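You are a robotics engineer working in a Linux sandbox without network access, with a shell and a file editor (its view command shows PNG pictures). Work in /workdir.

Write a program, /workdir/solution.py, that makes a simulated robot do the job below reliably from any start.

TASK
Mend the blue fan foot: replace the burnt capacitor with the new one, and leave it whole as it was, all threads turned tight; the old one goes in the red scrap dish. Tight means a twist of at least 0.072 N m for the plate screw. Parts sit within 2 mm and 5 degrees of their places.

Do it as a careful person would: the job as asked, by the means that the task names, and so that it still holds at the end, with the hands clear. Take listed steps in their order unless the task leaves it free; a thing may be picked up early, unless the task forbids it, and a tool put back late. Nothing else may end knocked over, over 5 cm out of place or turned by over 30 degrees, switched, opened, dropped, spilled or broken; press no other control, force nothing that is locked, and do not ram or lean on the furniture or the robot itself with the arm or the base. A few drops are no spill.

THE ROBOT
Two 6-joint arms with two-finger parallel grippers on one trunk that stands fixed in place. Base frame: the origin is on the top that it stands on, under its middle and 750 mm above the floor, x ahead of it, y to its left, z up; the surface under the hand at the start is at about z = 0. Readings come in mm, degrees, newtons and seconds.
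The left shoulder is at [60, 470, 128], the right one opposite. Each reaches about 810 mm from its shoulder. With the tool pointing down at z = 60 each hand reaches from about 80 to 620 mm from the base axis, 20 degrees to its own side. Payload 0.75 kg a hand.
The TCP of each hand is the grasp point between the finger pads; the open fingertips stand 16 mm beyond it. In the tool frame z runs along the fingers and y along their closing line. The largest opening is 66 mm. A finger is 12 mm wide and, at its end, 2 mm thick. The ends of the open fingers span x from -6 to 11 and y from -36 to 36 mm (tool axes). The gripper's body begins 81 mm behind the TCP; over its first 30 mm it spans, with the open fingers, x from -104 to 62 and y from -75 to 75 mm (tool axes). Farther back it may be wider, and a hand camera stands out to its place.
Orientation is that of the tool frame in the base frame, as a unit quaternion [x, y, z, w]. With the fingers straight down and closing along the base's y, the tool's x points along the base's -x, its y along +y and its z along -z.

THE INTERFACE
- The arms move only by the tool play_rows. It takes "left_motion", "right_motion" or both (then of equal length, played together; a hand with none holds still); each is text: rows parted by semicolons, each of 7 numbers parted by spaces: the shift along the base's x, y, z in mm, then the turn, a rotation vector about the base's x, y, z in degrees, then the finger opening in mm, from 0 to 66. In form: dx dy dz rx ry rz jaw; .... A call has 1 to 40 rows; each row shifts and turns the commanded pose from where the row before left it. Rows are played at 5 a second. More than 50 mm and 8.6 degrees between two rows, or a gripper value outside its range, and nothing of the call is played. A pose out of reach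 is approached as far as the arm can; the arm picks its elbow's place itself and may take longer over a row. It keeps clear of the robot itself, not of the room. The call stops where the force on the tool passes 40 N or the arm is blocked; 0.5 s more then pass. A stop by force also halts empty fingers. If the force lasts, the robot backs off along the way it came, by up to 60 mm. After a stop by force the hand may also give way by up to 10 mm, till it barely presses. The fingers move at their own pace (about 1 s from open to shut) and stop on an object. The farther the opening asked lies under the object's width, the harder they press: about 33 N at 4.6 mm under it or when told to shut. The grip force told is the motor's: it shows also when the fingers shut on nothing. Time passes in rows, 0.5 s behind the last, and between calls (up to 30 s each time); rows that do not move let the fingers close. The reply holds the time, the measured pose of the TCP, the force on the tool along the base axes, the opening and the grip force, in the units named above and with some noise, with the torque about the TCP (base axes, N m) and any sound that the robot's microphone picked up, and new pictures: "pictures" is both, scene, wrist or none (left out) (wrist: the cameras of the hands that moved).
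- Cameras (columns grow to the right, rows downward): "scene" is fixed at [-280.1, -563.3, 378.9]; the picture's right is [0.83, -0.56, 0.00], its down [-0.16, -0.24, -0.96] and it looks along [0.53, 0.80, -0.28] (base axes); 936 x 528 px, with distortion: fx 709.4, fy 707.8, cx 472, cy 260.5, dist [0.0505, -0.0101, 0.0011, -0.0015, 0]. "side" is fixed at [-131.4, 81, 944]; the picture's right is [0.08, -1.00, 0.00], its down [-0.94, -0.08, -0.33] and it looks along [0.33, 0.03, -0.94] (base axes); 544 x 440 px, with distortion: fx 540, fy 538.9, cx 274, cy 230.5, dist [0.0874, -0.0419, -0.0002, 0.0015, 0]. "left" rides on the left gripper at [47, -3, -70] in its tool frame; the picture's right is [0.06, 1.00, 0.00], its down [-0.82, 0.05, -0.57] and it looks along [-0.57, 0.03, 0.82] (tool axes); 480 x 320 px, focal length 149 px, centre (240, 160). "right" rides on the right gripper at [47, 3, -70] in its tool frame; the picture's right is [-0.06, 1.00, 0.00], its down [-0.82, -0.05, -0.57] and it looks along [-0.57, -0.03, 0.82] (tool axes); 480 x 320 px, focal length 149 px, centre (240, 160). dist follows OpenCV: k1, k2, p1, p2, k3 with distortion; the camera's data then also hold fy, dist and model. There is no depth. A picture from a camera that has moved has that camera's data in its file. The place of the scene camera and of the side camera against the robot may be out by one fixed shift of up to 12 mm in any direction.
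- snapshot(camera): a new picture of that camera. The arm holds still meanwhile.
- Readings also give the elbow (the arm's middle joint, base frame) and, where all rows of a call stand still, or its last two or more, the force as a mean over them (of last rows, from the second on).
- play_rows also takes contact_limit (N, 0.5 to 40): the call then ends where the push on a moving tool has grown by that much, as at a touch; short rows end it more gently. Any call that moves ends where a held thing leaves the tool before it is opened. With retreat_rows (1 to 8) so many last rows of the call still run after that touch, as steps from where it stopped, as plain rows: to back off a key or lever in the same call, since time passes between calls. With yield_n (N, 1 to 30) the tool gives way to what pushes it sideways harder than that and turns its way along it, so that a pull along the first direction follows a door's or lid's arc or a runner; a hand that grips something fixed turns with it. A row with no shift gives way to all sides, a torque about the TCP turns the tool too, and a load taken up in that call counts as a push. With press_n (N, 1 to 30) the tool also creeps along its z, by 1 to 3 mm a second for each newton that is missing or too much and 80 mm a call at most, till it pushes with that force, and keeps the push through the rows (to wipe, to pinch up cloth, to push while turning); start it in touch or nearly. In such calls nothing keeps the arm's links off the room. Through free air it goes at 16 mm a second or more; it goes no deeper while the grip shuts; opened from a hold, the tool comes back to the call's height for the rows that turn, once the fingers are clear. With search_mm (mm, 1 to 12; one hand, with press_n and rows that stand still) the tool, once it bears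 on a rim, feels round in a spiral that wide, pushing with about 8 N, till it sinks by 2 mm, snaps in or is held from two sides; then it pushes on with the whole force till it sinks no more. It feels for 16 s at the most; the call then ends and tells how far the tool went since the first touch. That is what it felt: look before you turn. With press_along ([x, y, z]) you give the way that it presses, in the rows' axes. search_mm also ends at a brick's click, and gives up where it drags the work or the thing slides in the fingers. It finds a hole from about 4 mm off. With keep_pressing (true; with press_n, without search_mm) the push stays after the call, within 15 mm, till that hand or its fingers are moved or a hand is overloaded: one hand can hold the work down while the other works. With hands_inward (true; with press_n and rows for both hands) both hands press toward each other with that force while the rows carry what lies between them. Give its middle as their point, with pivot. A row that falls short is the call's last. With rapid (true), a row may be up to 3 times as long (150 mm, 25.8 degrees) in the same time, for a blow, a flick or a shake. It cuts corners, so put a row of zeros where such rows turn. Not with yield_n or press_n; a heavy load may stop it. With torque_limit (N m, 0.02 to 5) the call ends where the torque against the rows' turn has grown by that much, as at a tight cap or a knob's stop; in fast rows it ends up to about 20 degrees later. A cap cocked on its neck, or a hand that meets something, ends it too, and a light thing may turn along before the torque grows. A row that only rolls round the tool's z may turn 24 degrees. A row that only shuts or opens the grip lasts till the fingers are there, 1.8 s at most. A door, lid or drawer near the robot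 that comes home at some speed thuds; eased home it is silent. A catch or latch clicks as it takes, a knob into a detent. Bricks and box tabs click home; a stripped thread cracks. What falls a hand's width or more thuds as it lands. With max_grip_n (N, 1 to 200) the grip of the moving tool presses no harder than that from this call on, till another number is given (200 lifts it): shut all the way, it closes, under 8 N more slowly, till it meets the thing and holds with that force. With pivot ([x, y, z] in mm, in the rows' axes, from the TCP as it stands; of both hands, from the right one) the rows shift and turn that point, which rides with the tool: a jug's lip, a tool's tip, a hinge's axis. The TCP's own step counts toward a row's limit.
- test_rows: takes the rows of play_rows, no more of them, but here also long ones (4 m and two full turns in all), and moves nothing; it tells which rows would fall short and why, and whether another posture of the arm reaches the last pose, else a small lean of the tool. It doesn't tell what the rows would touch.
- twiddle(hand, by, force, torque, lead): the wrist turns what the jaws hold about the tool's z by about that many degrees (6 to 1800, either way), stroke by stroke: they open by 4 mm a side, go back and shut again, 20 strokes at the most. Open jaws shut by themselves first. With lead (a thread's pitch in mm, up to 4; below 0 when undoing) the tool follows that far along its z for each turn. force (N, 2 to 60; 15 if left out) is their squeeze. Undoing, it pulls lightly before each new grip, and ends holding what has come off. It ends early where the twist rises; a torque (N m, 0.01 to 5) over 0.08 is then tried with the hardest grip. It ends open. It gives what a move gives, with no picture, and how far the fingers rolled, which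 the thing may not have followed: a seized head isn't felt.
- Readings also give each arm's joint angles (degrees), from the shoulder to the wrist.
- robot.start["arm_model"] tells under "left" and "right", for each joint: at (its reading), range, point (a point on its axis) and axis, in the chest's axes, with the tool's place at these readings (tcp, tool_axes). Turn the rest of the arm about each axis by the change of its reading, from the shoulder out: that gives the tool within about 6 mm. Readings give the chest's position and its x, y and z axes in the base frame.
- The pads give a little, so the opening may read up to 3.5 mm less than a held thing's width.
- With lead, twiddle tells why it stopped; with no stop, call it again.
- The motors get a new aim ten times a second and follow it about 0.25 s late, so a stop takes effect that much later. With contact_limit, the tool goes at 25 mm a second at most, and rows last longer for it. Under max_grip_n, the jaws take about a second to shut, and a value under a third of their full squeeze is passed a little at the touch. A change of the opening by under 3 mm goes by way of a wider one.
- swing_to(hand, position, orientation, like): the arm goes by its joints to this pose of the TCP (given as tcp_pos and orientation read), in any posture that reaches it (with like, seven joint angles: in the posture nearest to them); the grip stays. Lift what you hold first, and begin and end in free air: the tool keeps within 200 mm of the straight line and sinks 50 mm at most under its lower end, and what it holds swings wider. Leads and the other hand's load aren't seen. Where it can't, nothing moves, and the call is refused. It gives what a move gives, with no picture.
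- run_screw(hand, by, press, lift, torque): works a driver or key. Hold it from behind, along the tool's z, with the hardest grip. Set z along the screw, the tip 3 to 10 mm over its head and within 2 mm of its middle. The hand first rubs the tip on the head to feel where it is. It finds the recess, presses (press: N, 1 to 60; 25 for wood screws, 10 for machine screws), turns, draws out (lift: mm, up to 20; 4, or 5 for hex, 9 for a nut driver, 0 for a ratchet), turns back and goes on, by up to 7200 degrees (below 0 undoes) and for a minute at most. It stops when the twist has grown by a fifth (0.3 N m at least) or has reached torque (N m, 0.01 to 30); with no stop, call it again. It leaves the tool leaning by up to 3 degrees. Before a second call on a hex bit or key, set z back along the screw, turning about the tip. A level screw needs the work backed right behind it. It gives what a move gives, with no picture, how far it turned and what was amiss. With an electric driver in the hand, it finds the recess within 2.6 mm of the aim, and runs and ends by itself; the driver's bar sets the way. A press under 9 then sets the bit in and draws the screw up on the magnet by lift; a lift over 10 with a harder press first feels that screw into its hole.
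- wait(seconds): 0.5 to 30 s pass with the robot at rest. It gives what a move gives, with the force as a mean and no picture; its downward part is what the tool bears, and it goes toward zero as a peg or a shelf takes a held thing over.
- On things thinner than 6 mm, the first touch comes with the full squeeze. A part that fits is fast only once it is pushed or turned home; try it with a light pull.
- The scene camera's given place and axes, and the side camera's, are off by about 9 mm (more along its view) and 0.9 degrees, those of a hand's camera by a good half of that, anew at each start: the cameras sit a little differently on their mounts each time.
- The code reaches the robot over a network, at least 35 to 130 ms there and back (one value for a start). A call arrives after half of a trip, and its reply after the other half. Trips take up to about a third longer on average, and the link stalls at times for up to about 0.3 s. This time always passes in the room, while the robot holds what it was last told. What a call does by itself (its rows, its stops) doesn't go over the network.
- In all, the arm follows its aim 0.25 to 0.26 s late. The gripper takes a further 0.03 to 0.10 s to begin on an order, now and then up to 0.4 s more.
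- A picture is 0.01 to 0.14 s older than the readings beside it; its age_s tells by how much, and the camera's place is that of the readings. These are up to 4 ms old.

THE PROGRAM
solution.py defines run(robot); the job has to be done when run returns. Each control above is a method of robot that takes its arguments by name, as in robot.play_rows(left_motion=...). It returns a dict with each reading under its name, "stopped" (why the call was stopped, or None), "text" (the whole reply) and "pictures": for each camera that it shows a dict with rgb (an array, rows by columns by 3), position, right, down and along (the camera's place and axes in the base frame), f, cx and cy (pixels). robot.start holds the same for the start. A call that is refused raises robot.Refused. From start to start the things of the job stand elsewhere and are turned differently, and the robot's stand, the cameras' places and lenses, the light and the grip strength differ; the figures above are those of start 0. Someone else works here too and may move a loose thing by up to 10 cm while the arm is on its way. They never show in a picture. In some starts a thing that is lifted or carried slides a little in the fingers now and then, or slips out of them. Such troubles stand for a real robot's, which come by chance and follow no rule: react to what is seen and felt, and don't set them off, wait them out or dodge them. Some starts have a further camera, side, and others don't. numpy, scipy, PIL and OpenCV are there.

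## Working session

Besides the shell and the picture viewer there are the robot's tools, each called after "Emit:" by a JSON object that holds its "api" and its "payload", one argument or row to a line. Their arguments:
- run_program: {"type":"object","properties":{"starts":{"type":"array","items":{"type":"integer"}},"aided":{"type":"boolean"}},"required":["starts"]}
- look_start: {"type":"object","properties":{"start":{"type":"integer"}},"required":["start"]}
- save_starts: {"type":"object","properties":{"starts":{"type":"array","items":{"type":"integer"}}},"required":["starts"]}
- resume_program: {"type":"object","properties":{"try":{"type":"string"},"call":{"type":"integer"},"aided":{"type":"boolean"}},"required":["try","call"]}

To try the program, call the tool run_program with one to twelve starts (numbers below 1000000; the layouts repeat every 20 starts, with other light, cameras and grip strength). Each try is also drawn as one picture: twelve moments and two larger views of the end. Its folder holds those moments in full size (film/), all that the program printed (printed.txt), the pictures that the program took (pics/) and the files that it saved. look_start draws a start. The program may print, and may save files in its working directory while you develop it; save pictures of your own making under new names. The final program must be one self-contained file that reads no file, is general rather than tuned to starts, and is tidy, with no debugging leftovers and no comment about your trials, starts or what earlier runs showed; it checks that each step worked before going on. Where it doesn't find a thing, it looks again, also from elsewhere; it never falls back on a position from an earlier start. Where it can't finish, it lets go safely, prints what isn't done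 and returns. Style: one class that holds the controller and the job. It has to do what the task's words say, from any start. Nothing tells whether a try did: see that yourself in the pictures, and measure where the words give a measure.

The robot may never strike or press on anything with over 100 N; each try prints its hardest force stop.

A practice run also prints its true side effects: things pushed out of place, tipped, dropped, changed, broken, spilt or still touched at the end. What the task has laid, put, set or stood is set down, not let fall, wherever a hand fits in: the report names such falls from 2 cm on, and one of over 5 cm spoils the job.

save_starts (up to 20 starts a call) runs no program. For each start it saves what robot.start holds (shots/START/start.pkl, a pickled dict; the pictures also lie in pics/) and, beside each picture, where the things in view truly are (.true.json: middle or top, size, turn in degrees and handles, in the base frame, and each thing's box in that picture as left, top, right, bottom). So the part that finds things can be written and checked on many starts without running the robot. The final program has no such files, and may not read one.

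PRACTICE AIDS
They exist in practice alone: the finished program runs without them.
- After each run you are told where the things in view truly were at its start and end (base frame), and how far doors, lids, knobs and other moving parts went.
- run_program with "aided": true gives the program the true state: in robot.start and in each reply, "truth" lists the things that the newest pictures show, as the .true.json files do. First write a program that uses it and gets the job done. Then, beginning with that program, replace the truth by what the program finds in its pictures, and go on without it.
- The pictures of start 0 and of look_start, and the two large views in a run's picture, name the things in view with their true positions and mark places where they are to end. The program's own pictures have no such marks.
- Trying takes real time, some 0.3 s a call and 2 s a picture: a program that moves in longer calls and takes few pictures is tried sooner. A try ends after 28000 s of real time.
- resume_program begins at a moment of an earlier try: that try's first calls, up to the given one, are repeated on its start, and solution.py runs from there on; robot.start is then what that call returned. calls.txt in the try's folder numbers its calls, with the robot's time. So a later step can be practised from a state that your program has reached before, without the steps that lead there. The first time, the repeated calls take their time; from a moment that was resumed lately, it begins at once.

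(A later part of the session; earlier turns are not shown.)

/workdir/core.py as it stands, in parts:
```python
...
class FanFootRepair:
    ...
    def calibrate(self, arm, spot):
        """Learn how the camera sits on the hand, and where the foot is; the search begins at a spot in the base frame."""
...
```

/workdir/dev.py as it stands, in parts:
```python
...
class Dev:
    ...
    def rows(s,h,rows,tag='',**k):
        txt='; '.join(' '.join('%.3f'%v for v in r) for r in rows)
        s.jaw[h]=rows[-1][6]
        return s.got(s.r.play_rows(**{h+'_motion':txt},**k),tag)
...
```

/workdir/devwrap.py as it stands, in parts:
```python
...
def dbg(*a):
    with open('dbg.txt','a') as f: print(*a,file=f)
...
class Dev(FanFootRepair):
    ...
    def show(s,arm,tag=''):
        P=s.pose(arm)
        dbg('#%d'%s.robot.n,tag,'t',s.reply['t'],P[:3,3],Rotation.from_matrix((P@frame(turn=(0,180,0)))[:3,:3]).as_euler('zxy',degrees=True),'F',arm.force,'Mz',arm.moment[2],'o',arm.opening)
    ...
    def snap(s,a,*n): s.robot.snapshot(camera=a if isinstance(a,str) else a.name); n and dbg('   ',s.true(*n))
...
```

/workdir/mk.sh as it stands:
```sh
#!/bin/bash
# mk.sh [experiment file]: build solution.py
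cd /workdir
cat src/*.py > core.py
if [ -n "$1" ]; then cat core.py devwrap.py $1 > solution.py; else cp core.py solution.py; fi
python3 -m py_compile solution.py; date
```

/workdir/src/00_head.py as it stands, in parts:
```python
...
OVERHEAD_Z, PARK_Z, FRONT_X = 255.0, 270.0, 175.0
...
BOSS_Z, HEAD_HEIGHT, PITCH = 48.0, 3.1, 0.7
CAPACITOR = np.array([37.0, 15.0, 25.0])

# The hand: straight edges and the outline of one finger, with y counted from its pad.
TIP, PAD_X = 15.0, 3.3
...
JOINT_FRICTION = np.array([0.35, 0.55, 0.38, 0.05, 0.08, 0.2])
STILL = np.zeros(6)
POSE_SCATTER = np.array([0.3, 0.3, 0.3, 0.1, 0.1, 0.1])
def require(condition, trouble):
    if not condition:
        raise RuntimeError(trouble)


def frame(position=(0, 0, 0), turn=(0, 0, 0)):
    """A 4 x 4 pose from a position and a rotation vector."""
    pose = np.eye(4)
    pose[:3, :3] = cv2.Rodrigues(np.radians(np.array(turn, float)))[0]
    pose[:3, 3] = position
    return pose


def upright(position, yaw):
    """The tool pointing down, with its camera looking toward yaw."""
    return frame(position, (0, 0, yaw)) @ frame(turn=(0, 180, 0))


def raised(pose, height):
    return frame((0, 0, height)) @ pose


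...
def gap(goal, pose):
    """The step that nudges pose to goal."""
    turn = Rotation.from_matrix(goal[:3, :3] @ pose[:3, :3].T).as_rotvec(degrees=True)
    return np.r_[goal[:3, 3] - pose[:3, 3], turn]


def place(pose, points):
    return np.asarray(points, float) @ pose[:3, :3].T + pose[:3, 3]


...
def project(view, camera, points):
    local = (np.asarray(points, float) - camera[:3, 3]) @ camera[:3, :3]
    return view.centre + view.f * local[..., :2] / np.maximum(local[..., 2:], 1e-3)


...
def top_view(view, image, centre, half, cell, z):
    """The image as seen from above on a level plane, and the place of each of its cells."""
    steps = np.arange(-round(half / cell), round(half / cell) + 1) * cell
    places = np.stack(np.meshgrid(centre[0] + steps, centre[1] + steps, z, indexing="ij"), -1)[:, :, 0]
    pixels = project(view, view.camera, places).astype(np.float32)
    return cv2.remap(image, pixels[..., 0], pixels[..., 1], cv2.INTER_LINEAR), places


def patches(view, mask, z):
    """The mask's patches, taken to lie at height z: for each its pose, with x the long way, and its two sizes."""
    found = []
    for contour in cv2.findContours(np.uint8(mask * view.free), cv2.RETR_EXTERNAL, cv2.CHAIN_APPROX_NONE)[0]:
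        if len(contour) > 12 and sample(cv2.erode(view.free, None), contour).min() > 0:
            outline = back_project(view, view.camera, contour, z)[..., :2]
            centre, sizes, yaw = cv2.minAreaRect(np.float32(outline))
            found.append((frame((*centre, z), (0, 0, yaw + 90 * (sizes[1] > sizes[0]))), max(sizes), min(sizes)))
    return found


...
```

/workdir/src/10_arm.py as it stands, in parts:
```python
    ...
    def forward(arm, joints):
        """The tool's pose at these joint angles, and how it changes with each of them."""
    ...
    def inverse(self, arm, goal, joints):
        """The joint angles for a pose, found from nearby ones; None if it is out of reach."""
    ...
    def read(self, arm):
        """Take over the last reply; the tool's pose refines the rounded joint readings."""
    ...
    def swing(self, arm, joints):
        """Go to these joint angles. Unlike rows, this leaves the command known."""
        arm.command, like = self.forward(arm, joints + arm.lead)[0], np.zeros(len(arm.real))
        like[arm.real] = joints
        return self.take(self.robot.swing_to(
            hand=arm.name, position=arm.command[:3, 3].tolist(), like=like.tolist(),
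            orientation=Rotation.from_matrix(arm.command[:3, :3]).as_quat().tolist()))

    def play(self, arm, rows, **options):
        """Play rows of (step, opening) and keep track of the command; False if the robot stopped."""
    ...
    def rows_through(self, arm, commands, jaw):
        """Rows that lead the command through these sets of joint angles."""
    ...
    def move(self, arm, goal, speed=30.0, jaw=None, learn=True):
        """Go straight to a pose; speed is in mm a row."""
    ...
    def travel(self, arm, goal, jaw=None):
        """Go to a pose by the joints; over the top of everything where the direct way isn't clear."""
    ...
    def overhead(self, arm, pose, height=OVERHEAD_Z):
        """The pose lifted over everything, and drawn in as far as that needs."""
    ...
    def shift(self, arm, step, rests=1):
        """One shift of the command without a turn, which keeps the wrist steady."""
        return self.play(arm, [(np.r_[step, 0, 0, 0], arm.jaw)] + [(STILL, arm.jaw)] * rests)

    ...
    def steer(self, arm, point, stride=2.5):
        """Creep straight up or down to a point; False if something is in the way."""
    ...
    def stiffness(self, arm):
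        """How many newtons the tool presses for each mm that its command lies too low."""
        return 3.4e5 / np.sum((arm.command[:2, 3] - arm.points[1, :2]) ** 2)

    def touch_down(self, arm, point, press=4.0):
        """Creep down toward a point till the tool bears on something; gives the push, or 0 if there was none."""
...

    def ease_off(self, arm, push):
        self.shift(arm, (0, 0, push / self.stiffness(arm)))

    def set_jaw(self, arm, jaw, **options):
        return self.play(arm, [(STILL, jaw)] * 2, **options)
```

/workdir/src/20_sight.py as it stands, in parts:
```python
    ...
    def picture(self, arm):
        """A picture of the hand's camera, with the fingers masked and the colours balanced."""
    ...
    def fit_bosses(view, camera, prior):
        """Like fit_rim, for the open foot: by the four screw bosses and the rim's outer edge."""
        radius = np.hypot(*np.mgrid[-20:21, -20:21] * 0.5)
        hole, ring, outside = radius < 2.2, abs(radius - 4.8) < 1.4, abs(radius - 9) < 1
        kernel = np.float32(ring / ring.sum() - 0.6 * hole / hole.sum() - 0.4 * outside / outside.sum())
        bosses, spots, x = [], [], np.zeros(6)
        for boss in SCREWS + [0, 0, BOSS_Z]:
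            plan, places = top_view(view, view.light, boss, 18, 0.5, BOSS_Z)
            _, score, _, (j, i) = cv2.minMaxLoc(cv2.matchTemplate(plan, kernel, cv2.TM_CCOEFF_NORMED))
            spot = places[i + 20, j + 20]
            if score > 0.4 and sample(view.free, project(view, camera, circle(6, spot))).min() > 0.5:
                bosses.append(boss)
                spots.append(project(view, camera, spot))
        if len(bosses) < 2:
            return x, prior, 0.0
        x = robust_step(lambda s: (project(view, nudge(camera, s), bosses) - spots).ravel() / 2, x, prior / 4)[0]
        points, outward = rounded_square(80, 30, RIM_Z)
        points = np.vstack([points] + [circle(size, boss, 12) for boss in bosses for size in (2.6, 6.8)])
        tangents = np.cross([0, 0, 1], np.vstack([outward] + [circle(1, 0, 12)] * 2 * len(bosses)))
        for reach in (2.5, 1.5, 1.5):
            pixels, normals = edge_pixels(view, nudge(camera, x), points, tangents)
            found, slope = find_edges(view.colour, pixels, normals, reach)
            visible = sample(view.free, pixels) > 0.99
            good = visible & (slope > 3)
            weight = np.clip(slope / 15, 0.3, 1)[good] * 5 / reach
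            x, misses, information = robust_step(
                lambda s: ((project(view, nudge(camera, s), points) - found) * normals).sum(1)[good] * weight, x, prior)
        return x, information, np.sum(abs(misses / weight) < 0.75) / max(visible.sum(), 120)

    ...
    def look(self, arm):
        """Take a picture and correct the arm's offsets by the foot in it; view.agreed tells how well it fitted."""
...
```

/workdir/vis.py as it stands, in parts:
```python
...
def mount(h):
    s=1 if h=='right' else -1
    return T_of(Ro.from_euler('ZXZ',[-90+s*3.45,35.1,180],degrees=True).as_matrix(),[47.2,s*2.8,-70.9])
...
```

View /workdir/tmp/m.png

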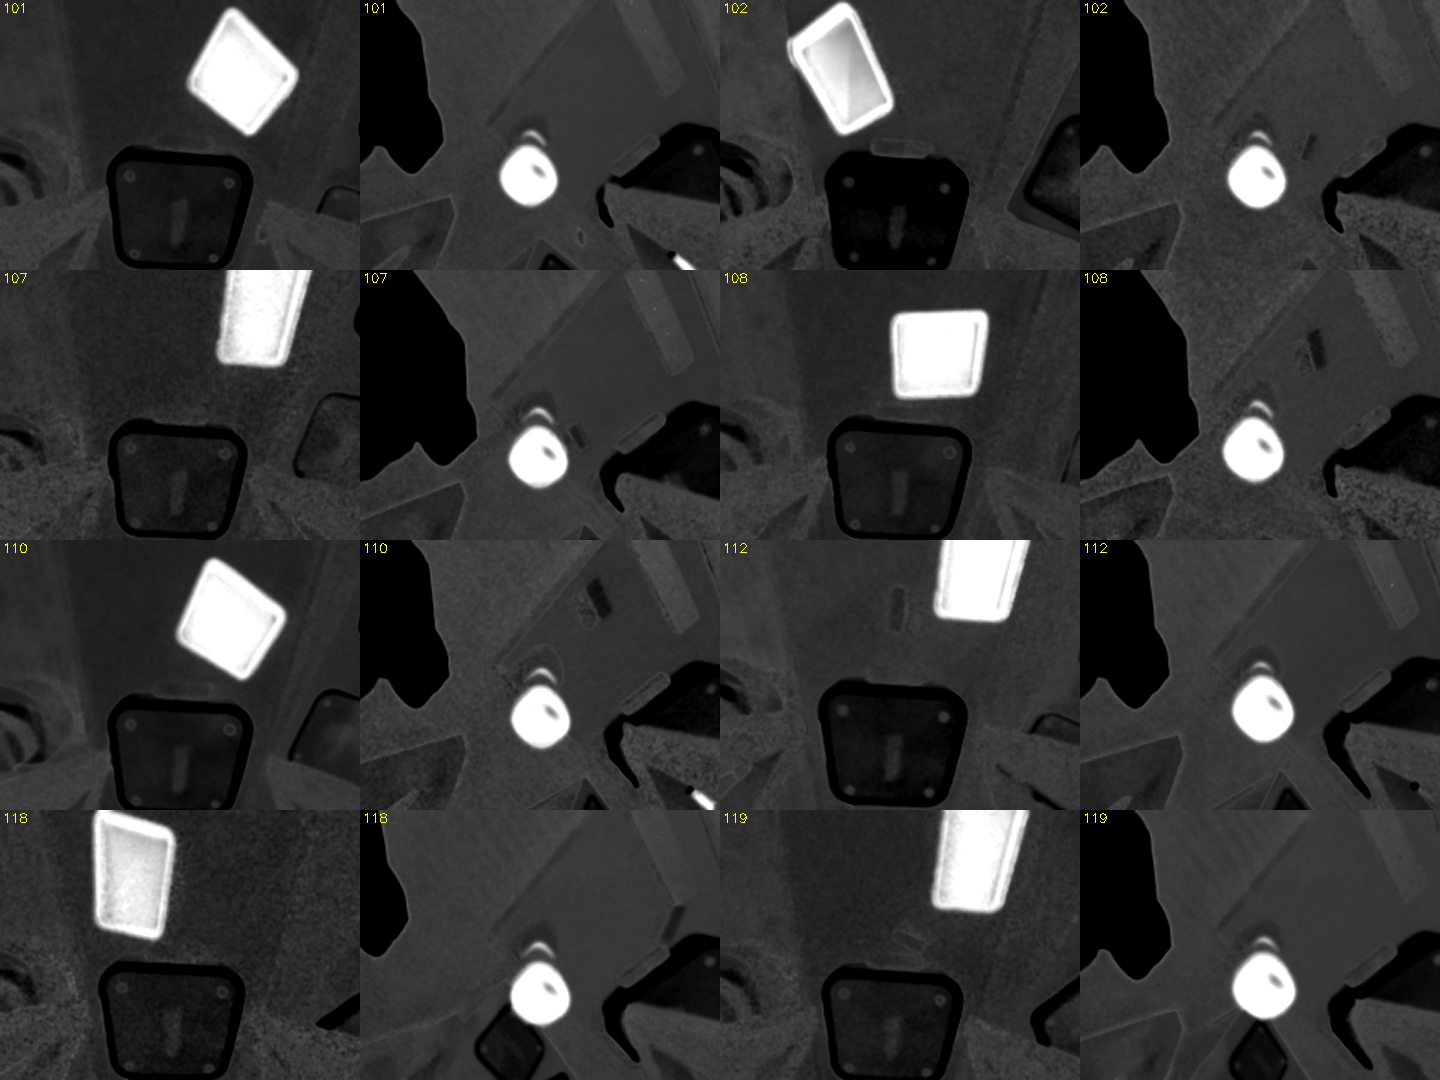

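```bash
cd /workdir && cat > src/70_driver.py <<'EOF'
    # ------------------------------------------------------------------ the screwdriver

    def see_cap(self, arm, near, within):
        """The middle of the screwdriver's red cap, if it shows near this place."""
        view = self.picture(arm)
        for pose, length, width in patches(view, view.red > 0.06, CAP_Z):
            if 25 < width <= length < 45 and np.linalg.norm(pose[:2, 3] - near[:2]) < within:
                return pose[:3, 3]
        return None

    def find_driver(self, arm):
        """Find the screwdriver that stands on the right half of the tray, and end above it."""
        for x, y in ((0, -170), (40, -220), (-40, -140)):
            self.travel(arm, upright((x, y, PARK_Z), 90), 66)
            cap = self.see_cap(arm, (0, -220), 125)
            if cap is not None:
                self.move(arm, upright((*cap[:2], OVERHEAD_Z), DRIVER_YAW))
                cap = self.see_cap(arm, cap, 8)
            if cap is not None:
                self.holder = np.r_[cap[:2], HOLDER_Z]
                return
        raise RuntimeError("the screwdriver isn't found")

    def take_driver(self, arm):
        self.find_driver(arm)
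        grip = upright((*self.holder[:2], HANDLE_Z), DRIVER_YAW)
        self.move(arm, raised(grip, 10), 20)
        self.steer(arm, grip[:3, 3], 3)
        self.set_jaw(arm, 0)
        require(20 < arm.opening < 38, "the screwdriver's handle was missed")
        length = self.pose(arm)[2, 3] - DRIVER_TIP_Z
        self.move(arm, raised(self.pose(arm), 98), 8)
        self.measure_tip(arm, length)

    def measure_tip(self, arm, length):
        """Find the driver's black tip in the hand, against the pale mat."""
        self.move(arm, upright((15, -200, 240), DRIVER_YAW))
        view = self.picture(arm)
        around = np.mgrid[-6:6:0.1, -6:6:0.1].reshape(2, -1).T + project(view, arm.mount, (0, 0, length))
        bar = ndimage.gaussian_filter(np.log(view.light + 10), (0.9, 1.3), order=(2, 0))
        pixel = around[np.argmax(ndimage.map_coordinates(bar, around.T[::-1]))]
        ray = arm.mount[:3, :3] @ np.r_[(pixel - view.centre) / view.f, 1]
        arm.load = frame(arm.mount[:3, 3] + ray * (length - 6 - arm.mount[2, 3]) / ray[2] + [-1.2, 0, 6])

EOF
python3 - <<'EOF'
p='/workdir/src/00_head.py'; s=open(p).read()
s=s.replace("CAPACITOR = np.array([37.0, 15.0, 25.0])\n","CAPACITOR = np.array([37.0, 15.0, 25.0])\nDRIVER_TIP_Z, HOLDER_Z, HANDLE_Z, CAP_Z, DRIVER_YAW = 10.0, 83.0, 148.0, 203.0, 50.0\n")
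s=s.replace("STILL = np.zeros(6)","JOINT_STIFFNESS = 7000.0  # N mm for each degree, at the shoulder and the elbow.\nSTILL = np.zeros(6)")
open(p,'w').write(s)
p='/workdir/src/10_arm.py'; s=open(p).read()
s=s.replace('''    def ease_off(self, arm, push):
        self.shift(arm, (0, 0, push / self.stiffness(arm)))
''','''    def press(self, arm, force):
        """Lean the shoulder and the elbow so that the tool presses straight down with that much more force."""
        lean = -np.degrees(self.forward(arm, arm.joints)[1][2]) * [0, 1, 1, 0, 0, 0] * force / JOINT_STIFFNESS
        command = self.inverse(arm, arm.command, arm.joints)
        return self.play(arm, self.rows_through(arm, [command + share * lean for share in (0.4, 0.8, 1, 1, 1)], arm.jaw))
''')
open(p,'w').write(s)
EOF
cat > e.py <<'EOF'
def sc(d,sx,sy):
    t=min([t for t in d.robot.truth if 'plate screw' in t['name']],key=lambda t:np.hypot(t['centre'][0]-185-sx,t['centre'][1]-30-sy)); return t['yaw'] if np.hypot(t['centre'][0]-185-sx,t['centre'][1]-30-sy)<20 else None
def turn(d,a,ang,pace):
    n=int(abs(ang)/pace)+1; rows=[]; C=a.command; ax=a.load[:3,3]-[0,0,0]; ax=ax/np.linalg.norm(ax)
    for k in range(n):
        N=C@a.load@frame(turn=(0,0,ang/n))@np.linalg.inv(a.load); rows.append((gap(N,C),0)); C=N
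    return rows
def main(d):
    S=int(os.getcwd().split('start')[-1]); a=d.right
    d.swing(a,a.joints); d.move(a,d.overhead(a,d.pose(a))); d.calibrate(a,(175,0)); d.take_driver(a); tip=a.load[:3,3]; dbg(d.holder,tip)
    at=lambda x,y,z,yaw=90: upright((x,y,z),yaw)@frame(-tip)
    def tp(sx,sy): return place(d.pose(a),tip)-[sx,sy,0]
    for k,P in enumerate((4,8,12,16)):
        sx,sy=55*(-1)**(k+S),-55
        d.move(a,at(sx,sy,75)); d.look(a); T=at(sx,sy,54); d.move(a,raised(T,11))
        d.steer(a,T[:3,3]+[0,0,3]); p0=tp(sx,sy)
        push=d.touch_down(a,T[:3,3]-[0,0,8],3); p1=tp(sx,sy); f0=a.force[2]-push
        d.press(a,P); p2=tp(sx,sy); dbg('==',P,p0,p1,p2,'F %.1f'%(a.force[2]-f0))
        ok=d.play(a,turn(d,a,-100,8)+[(STILL,0)]*2,pictures='wrist'); dbg('   undo',tp(sx,sy),'F %.1f'%(a.force[2]-f0),a.moment[2],sc(d,sx,sy))
        j=a.joints[5]; ok=d.play(a,turn(d,a,120,5)+[(STILL,0)]*2,torque_limit=0.08,pictures='wrist'); dbg('   tight',tp(sx,sy),'F %.1f'%(a.force[2]-f0),a.moment[2],sc(d,sx,sy),ok,'%.0f'%(a.joints[5]-j))
        d.move(a,raised(d.pose(a),20),learn=False)
EOF
./mk.sh e.py
```

```text
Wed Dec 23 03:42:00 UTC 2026
```

Emit:
{"api": "run_program", "payload": {
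  "starts": [101,102,103,104,110,119],
  "aided": true
}}

```text
start 101: the program ran to its end; ended at 148 s after 84 calls; force stops 0; side effects: rp driver is still touched; picture: runs/031_start101/film.png
truly, at the start (base frame, mm): bottom plate middle [185.0, 30.0, 55.0], turned -90.0 degrees; new capacitor middle [323.0, -64.0, 13.0], turned 53.0 degrees; plate screw middle [130.0, 85.0, 47.0], turned -90.0 degrees; plate screw middle [240.0, 85.0, 47.0], turned -90.0 degrees; plate screw middle [130.0, -25.0, 47.0], turned -90.0 degrees; plate screw middle [240.0, -25.0, 47.0], turned -90.0 degrees; red scrap dish top [240.0, 176.0, 12.0], turned 151.0 degrees; cross screwdriver middle [255.0, -175.0, 112.0], turned 173.0 degrees; blue fan foot middle [185.0, 30.0, 30.0], turned -90.0 degrees; repair tray middle [185.0, 30.0, 42.0], turned -90.0 degrees; fan foot leaflet middle [472.0, 103.0, 133.0], turned -89.0 degrees; red scrap dish middle [240.0, 176.0, 17.0], turned 151.0 degrees
truly, at the end (base frame, mm): bottom plate middle [184.0, 29.0, 55.0], turned -90.0 degrees; new capacitor middle [323.0, -64.0, 13.0], turned 53.0 degrees; plate screw middle [129.0, 84.0, 47.0], turned -90.0 degrees; plate screw middle [239.0, 84.0, 47.0], turned -90.0 degrees; plate screw middle [130.0, -26.0, 47.0], turned -103.0 degrees; plate screw middle [240.0, -26.0, 47.0], turned -104.0 degrees; red scrap dish top [240.0, 176.0, 12.0], turned 151.0 degrees; cross screwdriver middle [237.0, -33.0, 171.0], turned -118.0 degrees; blue fan foot middle [184.0, 29.0, 30.0], turned -90.0 degrees; repair tray middle [185.0, 30.0, 42.0], turned -90.0 degrees; red scrap dish middle [240.0, 176.0, 17.0], turned 151.0 degrees; fan foot leaflet middle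 [472.0, 103.0, 133.0], turned -89.0 degrees

start 102: the program ran to its end; ended at 149 s after 88 calls; force stops 0; side effects: rp driver is still touched; picture: runs/031_start102/film.png
truly, at the start (base frame, mm): bottom plate middle [185.0, 30.0, 55.0], turned -90.0 degrees; new capacitor middle [229.0, -117.0, 21.0], turned 30.0 degrees; plate screw middle [130.0, 85.0, 47.0], turned -90.0 degrees; plate screw middle [240.0, 85.0, 47.0], turned -90.0 degrees; plate screw middle [130.0, -25.0, 47.0], turned -90.0 degrees; plate screw middle [240.0, -25.0, 47.0], turned -90.0 degrees; red scrap dish top [126.0, 179.0, 12.0], turned -60.0 degrees; cross screwdriver middle [257.0, -175.0, 112.0], turned 176.0 degrees; blue fan foot middle [185.0, 30.0, 30.0], turned -90.0 degrees; repair tray middle [185.0, 30.0, 42.0], turned -90.0 degrees; fan foot leaflet middle [466.0, 172.0, 133.0], turned -96.0 degrees; red scrap dish middle [126.0, 179.0, 17.0], turned -60.0 degrees
truly, at the end (base frame, mm): bottom plate middle [185.0, 29.0, 55.0], turned -90.0 degrees; new capacitor middle [229.0, -117.0, 21.0], turned 30.0 degrees; plate screw middle [130.0, 85.0, 47.0], turned -90.0 degrees; plate screw middle [240.0, 84.0, 47.0], turned -90.0 degrees; plate screw middle [129.0, -25.0, 47.0], turned -102.0 degrees; plate screw middle [239.0, -26.0, 47.0], turned -104.0 degrees; red scrap dish top [126.0, 179.0, 12.0], turned -60.0 degrees; cross screwdriver middle [127.0, -29.0, 171.0], turned -103.0 degrees; blue fan foot middle [185.0, 29.0, 30.0], turned -90.0 degrees; repair tray middle [185.0, 30.0, 42.0], turned -90.0 degrees; red scrap dish middle [126.0, 179.0, 17.0], turned -60.0 degrees; fan foot leaflet middle [466.0, 172.0, 133.0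], turned -96.0 degrees

start 103: the program ran to its end; ended at 157 s after 90 calls; force stops 0; side effects: rp driver is still touched; picture: runs/031_start103/film.png
truly, at the start (base frame, mm): bottom plate middle [185.0, 30.0, 55.0], turned -90.0 degrees; new capacitor middle [340.0, -65.0, 13.0], turned 160.0 degrees; plate screw middle [130.0, 85.0, 47.0], turned -90.0 degrees; plate screw middle [240.0, 85.0, 47.0], turned -90.0 degrees; plate screw middle [130.0, -25.0, 47.0], turned -90.0 degrees; plate screw middle [240.0, -25.0, 47.0], turned -90.0 degrees; red scrap dish top [137.0, 180.0, 12.0], turned 98.0 degrees; blue work shorts middle [390.0, -455.0, 29.0], its own corners (two of the hem, then the upper outer ends) [[356.0, -501.0, 2.0], [452.0, -490.0, 1.0], [458.0, -496.0, 35.0], [391.0, -542.0, 1.0]], the middle of its top edge [479.0, -444.0, 55.0], 24% lying open; fan foot leaflet middle [466.0, 115.0, 133.0], turned -90.0 degrees; cross screwdriver middle [255.0, -175.0, 112.0], turned 173.0 degrees; red scrap dish middle [137.0, 180.0, 17.0], turned 98.0 degrees; blue fan foot middle [185.0, 30.0, 30.0], turned -90.0 degrees; repair tray middle [185.0, 30.0, 42.0], turned -90.0 degrees
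truly, at the end (base frame, mm): bottom plate middle [185.0, 29.0, 55.0], turned -90.0 degrees; new capacitor middle [340.0, -65.0, 13.0], turned 160.0 degrees; plate screw middle [130.0, 85.0, 47.0], turned -90.0 degrees; plate screw middle [240.0, 84.0, 47.0], turned -90.0 degrees; plate screw middle [130.0, -25.0, 47.0], turned -101.0 degrees; plate screw middle [240.0, -26.0, 47.0], turned -103.0 degrees; red scrap dish top [137.0, 180.0, 12.0], turned 98.0 degrees; cross screwdriver middle [237.0, -32.0, 170.0], turned -111.0 degrees; blue fan foot middle [185.0, 29.0, 30.0], turned -90.0 degrees; repair tray middle [185.0, 30.0, 42.0], turned -90.0 degrees; fan foot leaflet middle [466.0, 115.0, 133.0], turned -90.0 degrees; red scrap dish middle [137.0, 180.0, 17.0], turned 98.0 degrees

start 104: the program ran to its end; ended at 151 s after 87 calls; force stops 0; side effects: rp driver is still touched; picture: runs/031_start104/film.png
truly, at the start (base frame, mm): bottom plate middle [185.0, 30.0, 55.0], turned -90.0 degrees; new capacitor middle [141.0, -118.0, 21.0], turned -107.0 degrees; plate screw middle [130.0, 85.0, 47.0], turned -90.0 degrees; plate screw middle [240.0, 85.0, 47.0], turned -90.0 degrees; plate screw middle [130.0, -25.0, 47.0], turned -90.0 degrees; plate screw middle [240.0, -25.0, 47.0], turned -90.0 degrees; red scrap dish top [255.0, 215.0, 12.0], turned -90.0 degrees; blue work shorts middle [390.0, -455.0, 29.0], its own corners (two of the hem, then the upper outer ends) [[356.0, -501.0, 2.0], [452.0, -490.0, 1.0], [458.0, -496.0, 35.0], [391.0, -542.0, 1.0]], the middle of its top edge [479.0, -444.0, 55.0], 24% lying open; red scrap dish middle [255.0, 215.0, 17.0], turned -90.0 degrees; cross screwdriver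 middle [257.0, -175.0, 112.0], turned 176.0 degrees; fan foot leaflet middle [440.0, 93.0, 133.0], turned -94.0 degrees; blue fan foot middle [185.0, 30.0, 30.0], turned -90.0 degrees; repair tray middle [185.0, 30.0, 42.0], turned -90.0 degrees
truly, at the end (base frame, mm): bottom plate middle [185.0, 29.0, 55.0], turned -90.0 degrees; new capacitor middle [141.0, -118.0, 21.0], turned -107.0 degrees; plate screw middle [130.0, 84.0, 47.0], turned -90.0 degrees; plate screw middle [240.0, 84.0, 47.0], turned -90.0 degrees; plate screw middle [129.0, -26.0, 47.0], turned -104.0 degrees; plate screw middle [239.0, -26.0, 47.0], turned -104.0 degrees; red scrap dish top [255.0, 215.0, 12.0], turned -90.0 degrees; cross screwdriver middle [127.0, -31.0, 170.0], turned -105.0 degrees; blue fan foot middle [185.0, 29.0, 30.0], turned -90.0 degrees; repair tray middle [185.0, 30.0, 42.0], turned -90.0 degrees; red scrap dish middle [255.0, 215.0, 17.0], turned -90.0 degrees; fan foot leaflet middle [440.0, 93.0, 133.0], turned -94.0 degrees

start 110: the program ran to its end; ended at 155 s after 94 calls; force stops 0; side effects: rp driver is still touched; picture: runs/031_start110/film.png
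truly, at the start (base frame, mm): bottom plate middle [185.0, 30.0, 55.0], turned -90.0 degrees; new capacitor middle [174.0, -180.0, 21.0], turned 84.0 degrees; plate screw middle [130.0, 85.0, 47.0], turned -90.0 degrees; plate screw middle [240.0, 85.0, 47.0], turned -90.0 degrees; plate screw middle [130.0, -25.0, 47.0], turned -90.0 degrees; plate screw middle [240.0, -25.0, 47.0], turned -90.0 degrees; red scrap dish top [228.0, 177.0, 12.0], turned 156.0 degrees; cross screwdriver middle [257.0, -175.0, 112.0], turned 176.0 degrees; fan foot leaflet middle [447.0, 140.0, 133.0], turned -96.0 degrees; repair tray middle [185.0, 30.0, 42.0], turned -90.0 degrees; blue fan foot middle [185.0, 30.0, 30.0], turned -90.0 degrees; red scrap dish middle [228.0, 177.0, 17.0], turned 156.0 degrees; blue work shorts middle [391.0, -455.0, 29.0], its own corners (two of the hem, then the upper outer ends) [[356.0, -501.0, 2.0], [453.0, -490.0, 1.0], [458.0, -496.0, 35.0], [391.0, -542.0, 1.0]], the middle of its top edge [479.0, -444.0, 55.0], 24% lying open
truly, at the end (base frame, mm): bottom plate middle [185.0, 29.0, 55.0], turned -90.0 degrees; new capacitor middle [174.0, -180.0, 21.0], turned 84.0 degrees; plate screw middle [130.0, 85.0, 47.0], turned -90.0 degrees; plate screw middle [240.0, 84.0, 47.0], turned -90.0 degrees; plate screw middle [129.0, -25.0, 47.0], turned -103.0 degrees; plate screw middle [239.0, -26.0, 47.0], turned -104.0 degrees; red scrap dish top [228.0, 177.0, 12.0], turned 156.0 degrees; cross screwdriver middle [127.0, -29.0, 171.0], turned -101.0 degrees; blue fan foot middle [185.0, 29.0, 30.0], turned -90.0 degrees; repair tray middle [185.0, 30.0, 42.0], turned -90.0 degrees; red scrap dish middle [228.0, 177.0, 17.0], turned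 156.0 degrees; fan foot leaflet middle [447.0, 140.0, 133.0], turned -96.0 degrees

start 119: the program ran to its end; ended at 154 s after 89 calls; force stops 0; side effects: rp driver is still touched; picture: runs/031_start119/film.png
truly, at the start (base frame, mm): bottom plate middle [185.0, 30.0, 55.0], turned -90.0 degrees; new capacitor middle [200.0, 139.0, 21.0], turned -20.0 degrees; plate screw middle [130.0, 85.0, 47.0], turned -90.0 degrees; plate screw middle [240.0, 85.0, 47.0], turned -90.0 degrees; plate screw middle [130.0, -25.0, 47.0], turned -90.0 degrees; plate screw middle [240.0, -25.0, 47.0], turned -90.0 degrees; red scrap dish top [255.0, 215.0, 12.0], turned -90.0 degrees; cross screwdriver middle [257.0, -175.0, 112.0], turned 176.0 degrees; fan foot leaflet middle [471.0, -4.0, 133.0], turned -102.0 degrees; blue fan foot middle [185.0, 30.0, 30.0], turned -90.0 degrees; repair tray middle [185.0, 30.0, 42.0], turned -90.0 degrees; red scrap dish middle [255.0, 215.0, 17.0], turned -90.0 degrees
truly, at the end (base frame, mm): bottom plate middle [185.0, 29.0, 55.0], turned -90.0 degrees; new capacitor middle [200.0, 139.0, 21.0], turned -20.0 degrees; plate screw middle [130.0, 84.0, 47.0], turned -90.0 degrees; plate screw middle [240.0, 84.0, 47.0], turned -90.0 degrees; plate screw middle [130.0, -26.0, 47.0], turned -103.0 degrees; plate screw middle [240.0, -26.0, 47.0], turned -103.0 degrees; red scrap dish top [255.0, 215.0, 12.0], turned -90.0 degrees; cross screwdriver middle [238.0, -31.0, 171.0], turned -123.0 degrees; blue fan foot middle [185.0, 29.0, 30.0], turned -90.0 degrees; repair tray middle [185.0, 30.0, 42.0], turned -90.0 degrees; fan foot leaflet middle [471.0, -4.0, 133.0], turned -102.0 degrees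; red scrap dish middle [255.0, 215.0, 17.0], turned -90.0 degrees
```

```bash
cd /workdir && for f in runs/031_*/dbg.txt; do echo $f; grep -v -E "look|!" $f | cut -c1-200; done
```

```text
runs/031_start101/dbg.txt
[  73.84 -203.61   83.00] [ -1.30  -1.75 137.69]
== 4 [-0.64 -0.83 57.30] [ 0.29 -0.48 53.88] [ 0.30 -0.58 53.88] F 3.6
   undo [ 0.37 -0.88 53.26] F -1.9 -0.07 -46.0
   tight [ 0.58 -1.33 53.08] F -4.8 -0.02 -102.0 False 65
== 8 [-0.59 -1.52 56.26] [ 0.27 -0.34 53.79] [ 0.22 -0.22 53.79] F 6.0
   undo [-0.13  0.15 52.95] F 2.6 -0.08 -46.0
   tight [ 0.48  0.23 52.89] F -0.8 -0.03 -104.0 False 67
== 12 [ 0.23 -1.06 56.42] [ 0.16 -0.59 53.89] [ 0.06 -0.35 53.68] F 8.6
   undo [ 0.29 -0.22 53.06] F 2.9 -0.07 -47.0
   tight [ 0.42 -1.08 52.80] F -5.2 -0.03 -103.0 False 66
== 16 [-1.76 -1.04 57.44] [-0.41 -0.77 53.92] [-0.38 -1.04 53.52] F 10.7
   undo [ 0.61  0.31 52.56] F 8.0 -0.06 -48.0
   tight [ 0.20 -0.63 52.60] F 0.3 -0.02 -104.0 False 66
runs/031_start102/dbg.txt
[  77.33 -204.84   83.00] [  3.18   1.84 137.37]
== 4 [-0.28 -0.43 56.81] [-0.03  0.38 51.47] [ 0.16  0.17 51.58] F 3.0
   undo [ 1.46  0.36 50.80] F 5.7 -0.06 -45.0
   tight [-0.62 -2.07 51.19] F 0.3 -0.03 -102.0 False 67
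== 8 [-0.63 -0.49 57.02] [-0.94 -0.52 52.24] [-0.99 -0.64 51.96] F 3.3
   undo [ 0.27  0.52 52.21] F 4.5 -0.05 -51.0
   tight [-1.18 -0.82 50.91] F 3.2 -0.03 -103.0 False 66
== 12 [-0.50 -0.79 56.27] [-1.16 -0.71 51.30] [-1.07 -0.62 51.29] F 8.9
   undo [ 1.65 -0.03 50.66] F 6.7 -0.05 -46.0
   tight [-0.02 -1.74 50.44] F 2.0 -0.05 -104.0 False 67
== 16 [-1.80  1.13 56.68] [-1.11  0.71 51.90] [-1.12  0.99 51.80] F 10.6
   undo [-0.18  0.84 50.75] F 12.9 -0.05 -46.0
   tight [-0.11  0.24 50.76] F 3.4 -0.03 -102.0 False 65
runs/031_start103/dbg.txt
[  72.83 -204.96   83.00] [  1.00  -0.47 136.60]
== 4 [-0.13 -1.65 56.19] [-0.01  0.12 52.34] [ 0.02  0.04 52.24] F 5.4
   undo [ 0.27  0.11 51.36] F 7.0 -0.04 -45.0
   tight [ 0.58 -1.17 51.27] F -1.7 -0.01 -102.0 False 66
== 8 [-1.69 -0.72 57.11] [-0.17 -0.85 51.90] [-0.15 -0.61 51.61] F 5.8
   undo [ 0.75 -0.12 50.91] F 3.6 -0.02 -45.0
   tight [ 0.32 -0.91 50.91] F -1.5 -0.04 -103.0 False 68
== 12 [-1.80  0.74 57.41] [-0.23  2.18 52.10] [-0.25  3.16 52.01] F 9.1
   undo [-3.19  1.13 51.06] F 9.7 -0.06 -45.0
   tight [-1.43  2.60 50.84] F -0.4 0.01 -101.0 False 65
== 16 [-2.32 -0.22 57.55] [-2.09 -0.07 53.60] [-1.92  0.87 53.51] F 11.4
   undo [ 0.66  0.15 50.37] F 8.4 -0.04 -46.0
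   tight [ 0.68 -2.42 50.28] F -0.8 -0.01 -103.0 False 67
runs/031_start104/dbg.txt
[  78.92 -204.34   83.00] [  3.10   0.42 138.07]
== 4 [ 0.55 -0.61 56.24] [ 0.03  0.65 52.09] [-0.09  0.39 52.06] F 4.8
   undo [-0.51  0.10 51.09] F 3.0 -0.07 -46.0
   tight [-0.97 -0.94 51.25] F -0.7 0.01 -105.0 False 69
== 8 [ 0.03 -1.10 56.76] [-0.58  0.02 52.80] [-0.70  0.09 52.78] F 8.3
   undo [-0.53  0.38 51.95] F 6.8 -0.07 -40.0
   tight [-0.26 -0.25 51.87] F -1.6 0.0 -104.0 False 69
== 12 [-1.00 -0.13 57.40] [-0.26 -0.05 52.22] [-0.50 -1.14 51.95] F 1.5
   undo [ 0.96  0.10 51.15] F 7.3 -0.03 -45.0
   tight [-0.09 -1.48 51.16] F 0.6 -0.04 -104.0 False 68
== 16 [-1.72 -0.22 56.61] [-1.62  0.98 54.65] [-1.70  1.32 54.63] F 11.4
   undo [ 0.24  0.27 51.77] F 9.7 -0.03 -45.0
   tight [ 0.25 -0.80 51.56] F -2.5 0.0 -104.0 False 67
runs/031_start110/dbg.txt
[  76.93 -205.26   83.00] [  4.40   2.55 136.44]
== 4 [-1.56 -0.98 56.92] [ 0.41 -0.22 51.79] [ 0.45 -0.21 51.72] F 5.5
   undo [-0.56 -0.11 51.00] F 4.2 -0.04 -46.0
   tight [-1.61 -1.18 50.93] F -3.4 -0.07 -111.0 False 73
== 8 [ 0.14  0.26 56.59] [-1.20  0.69 52.09] [-0.81  1.25 52.38] F 8.4
   undo [-0.90  0.65 51.33] F 9.9 -0.1 -39.0
   tight [-0.32  0.54 51.33] F -0.0 -0.06 -105.0 False 68
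== 12 [-2.35 -0.81 56.02] [-0.44 -0.80 51.53] [-0.48 -0.49 51.37] F 9.2
   undo [-0.03 -0.60 50.81] F 10.8 -0.1 -47.0
   tight [-1.05 -0.67 50.43] F -1.4 -0.04 -104.0 False 67
== 16 [-2.26  0.72 57.55] [-0.79  0.45 51.98] [-0.92  0.50 52.18] F 10.7
   undo [-0.23 -0.06 51.23] F 11.8 -0.07 -47.0
   tight [-1.09 -0.49 50.90] F -0.2 -0.02 -103.0 False 65
runs/031_start119/dbg.txt
[  76.82 -202.28   83.00] [  3.40   1.19 136.29]
== 4 [ 0.31 -1.94 56.42] [-0.43  0.15 50.78] [-0.29  0.61 50.78] F 4.7
   undo [-0.63 -0.16 50.05] F 6.9 -0.09 -45.0
   tight [-0.67 -0.80 49.79] F -1.4 0.0 -101.0 False 65
== 8 [ 0.37 -1.32 56.89] [-0.90  0.53 51.63] [-0.89  0.51 51.61] F 4.8
   undo [ 0.06 -0.21 50.72] F 5.0 -0.04 -41.0
   tight [-0.69 -0.97 50.53] F -1.2 -0.04 -103.0 False 68
== 12 [-2.30  0.55 56.83] [-0.94  0.26 51.71] [-1.04 -1.13 50.63] F 8.5
   undo [ 0.75 -1.82 49.90] F 7.6 -0.05 -45.0
   tight [-0.54 -2.48 49.81] F -0.1 -0.05 -103.0 False 67
== 16 [ 0.12 -1.09 57.60] [-1.06 -0.56 51.44] [-1.20 -0.72 51.34] F 9.8
   undo [ 2.38 -0.25 50.55] F 10.1 -0.04 -45.0
   tight [ 0.18 -2.71 50.14] F -0.2 0.0 -103.0 False 68
```

```bash
cd /workdir && python3 - <<'EOF'
p='/workdir/src/00_head.py'; s=open(p).read()
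s=s.replace('''def patches(view, mask, z):''','''def find_ring(view, near, reach, bore, radius):
    """The best place within reach for a bright level ring round a dark hole, and how well it matches."""
    half = int(2 * radius + 7)
    out = np.hypot(*np.mgrid[-half:half + 1, -half:half + 1] * 0.5)
    hole, ring, outside = out < bore - 0.4, (out > bore + 0.7) & (out < radius - 0.5), abs(out - radius - 2.2) < 1
    kernel = np.float32(ring / ring.sum() - 0.6 * hole / hole.sum() - 0.4 * outside / outside.sum())
    plan, places = top_view(view, view.light, near, reach + half / 2, 0.5, near[2])
    _, score, _, (j, i) = cv2.minMaxLoc(cv2.matchTemplate(plan, kernel, cv2.TM_CCOEFF_NORMED))
    return places[i + half, j + half], score


def patches(view, mask, z):''')
open(p,'w').write(s)
p='/workdir/src/20_sight.py'; s=open(p).read()
a=s.index("        radius = np.hypot(*np.mgrid[-20:21"); b=s.index("        bosses, spots, x = [], [], np.zeros(6)")
s=s[:a]+s[b:]
a=s.index("            plan, places = top_view(view, view.light, boss"); b=s.index("            if score > 0.4 and")
s=s[:a]+"            spot, score = find_ring(view, boss, 8, 2.6, 6.8)\n"+s[b:]
open(p,'w').write(s)
p='/workdir/src/70_driver.py'; s=open(p).read()
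s=s.replace("+ [-1.2, 0, 6])\n","""+ [-1.2, 0, 6])
        return view

    def return_driver(self, arm):
        \"\"\"Stand the screwdriver in its holder again.\"\"\"
        for aside in PECKS:
            view = self.measure_tip(arm, arm.load[2, 3])
            self.holder, score = find_ring(view, self.holder, 14, 4, 18)
            dbg(self.holder, score, arm.load[:3,3])
            mouth = upright(self.holder + aside, DRIVER_YAW) @ np.linalg.inv(arm.load)
            self.move(arm, raised(mouth, 14))
            self.steer(arm, raised(mouth, 3)[:3, 3])
            if not self.touch_down(arm, raised(mouth, -7)[:3, 3], 6):
                break
            self.move(arm, raised(mouth, 14))
        else:
            raise RuntimeError("the screwdriver doesn't go into its holder")
        home = raised(mouth, DRIVER_TIP_Z - HOLDER_Z)
        self.move(arm, raised(home, 4), 6, learn=False)
        self.touch_down(arm, raised(home, -2)[:3, 3])
        self.show(arm,'home')
        self.set_jaw(arm, 66)
        arm.load = None
        self.move(arm, self.overhead(arm, self.pose(arm)), 20)
""")
open(p,'w').write(s)
p='/workdir/src/00_head.py'; s=open(p).read()
s=s.replace("STILL = np.zeros(6)","PECKS = np.array([[0, 0, 0], [0, 0, 0], [1.5, 0, 0], [-1.5, 0, 0], [0, 1.5, 0], [0, -1.5, 0]])\nSTILL = np.zeros(6)")
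open(p,'w').write(s)
EOF
python3 - <<'EOF'
s=open('/workdir/e.py').read()
s=s[:s.index("def main(d):")]+'''def main(d):
    S=int(os.getcwd().split('start')[-1]); a=d.right
    d.swing(a,a.joints); d.move(a,d.overhead(a,d.pose(a))); d.calibrate(a,(175,0)); d.take_driver(a); tip=a.load[:3,3]; dbg(d.holder,tip)
    at=lambda x,y,z,yaw=90: upright((x,y,z),yaw)@frame(-tip)
    def tp(sx,sy): return place(d.pose(a),tip)-[sx,sy,0]
    if S<104:
        sx,sy=55,-55
        d.move(a,at(sx,sy,75)); d.look(a); T=at(sx,sy,54); d.move(a,raised(T,11))
        d.steer(a,T[:3,3]+[0,0,3]); push=d.touch_down(a,T[:3,3]-[0,0,8],3)
        d.press(a,{101:5,102:10,103:18}[S])
        ok=d.play(a,turn(d,a,-100,8)+[(STILL,0)]*2,pictures='wrist'); out=[]
        for k in range(24):
            d.play(a,turn(d,a,6 if k<16 else 12,6.1)+[(STILL,0)]*6,pictures='wrist'); out.append('%d:%.2f'%(sc(d,sx,sy),a.moment[2]))
        dbg(' '.join(out)); d.move(a,raised(d.pose(a),45),learn=False)
    d.return_driver(a); d.snap(a,'driver')
    if S>=104:
        d.take_driver(a); dbg(d.holder,a.load[:3,3]); d.return_driver(a); d.snap(a,'driver')
'''
open('/workdir/e.py','w').write(s)
EOF
./mk.sh e.py
```

```text
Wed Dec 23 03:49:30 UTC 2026
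```

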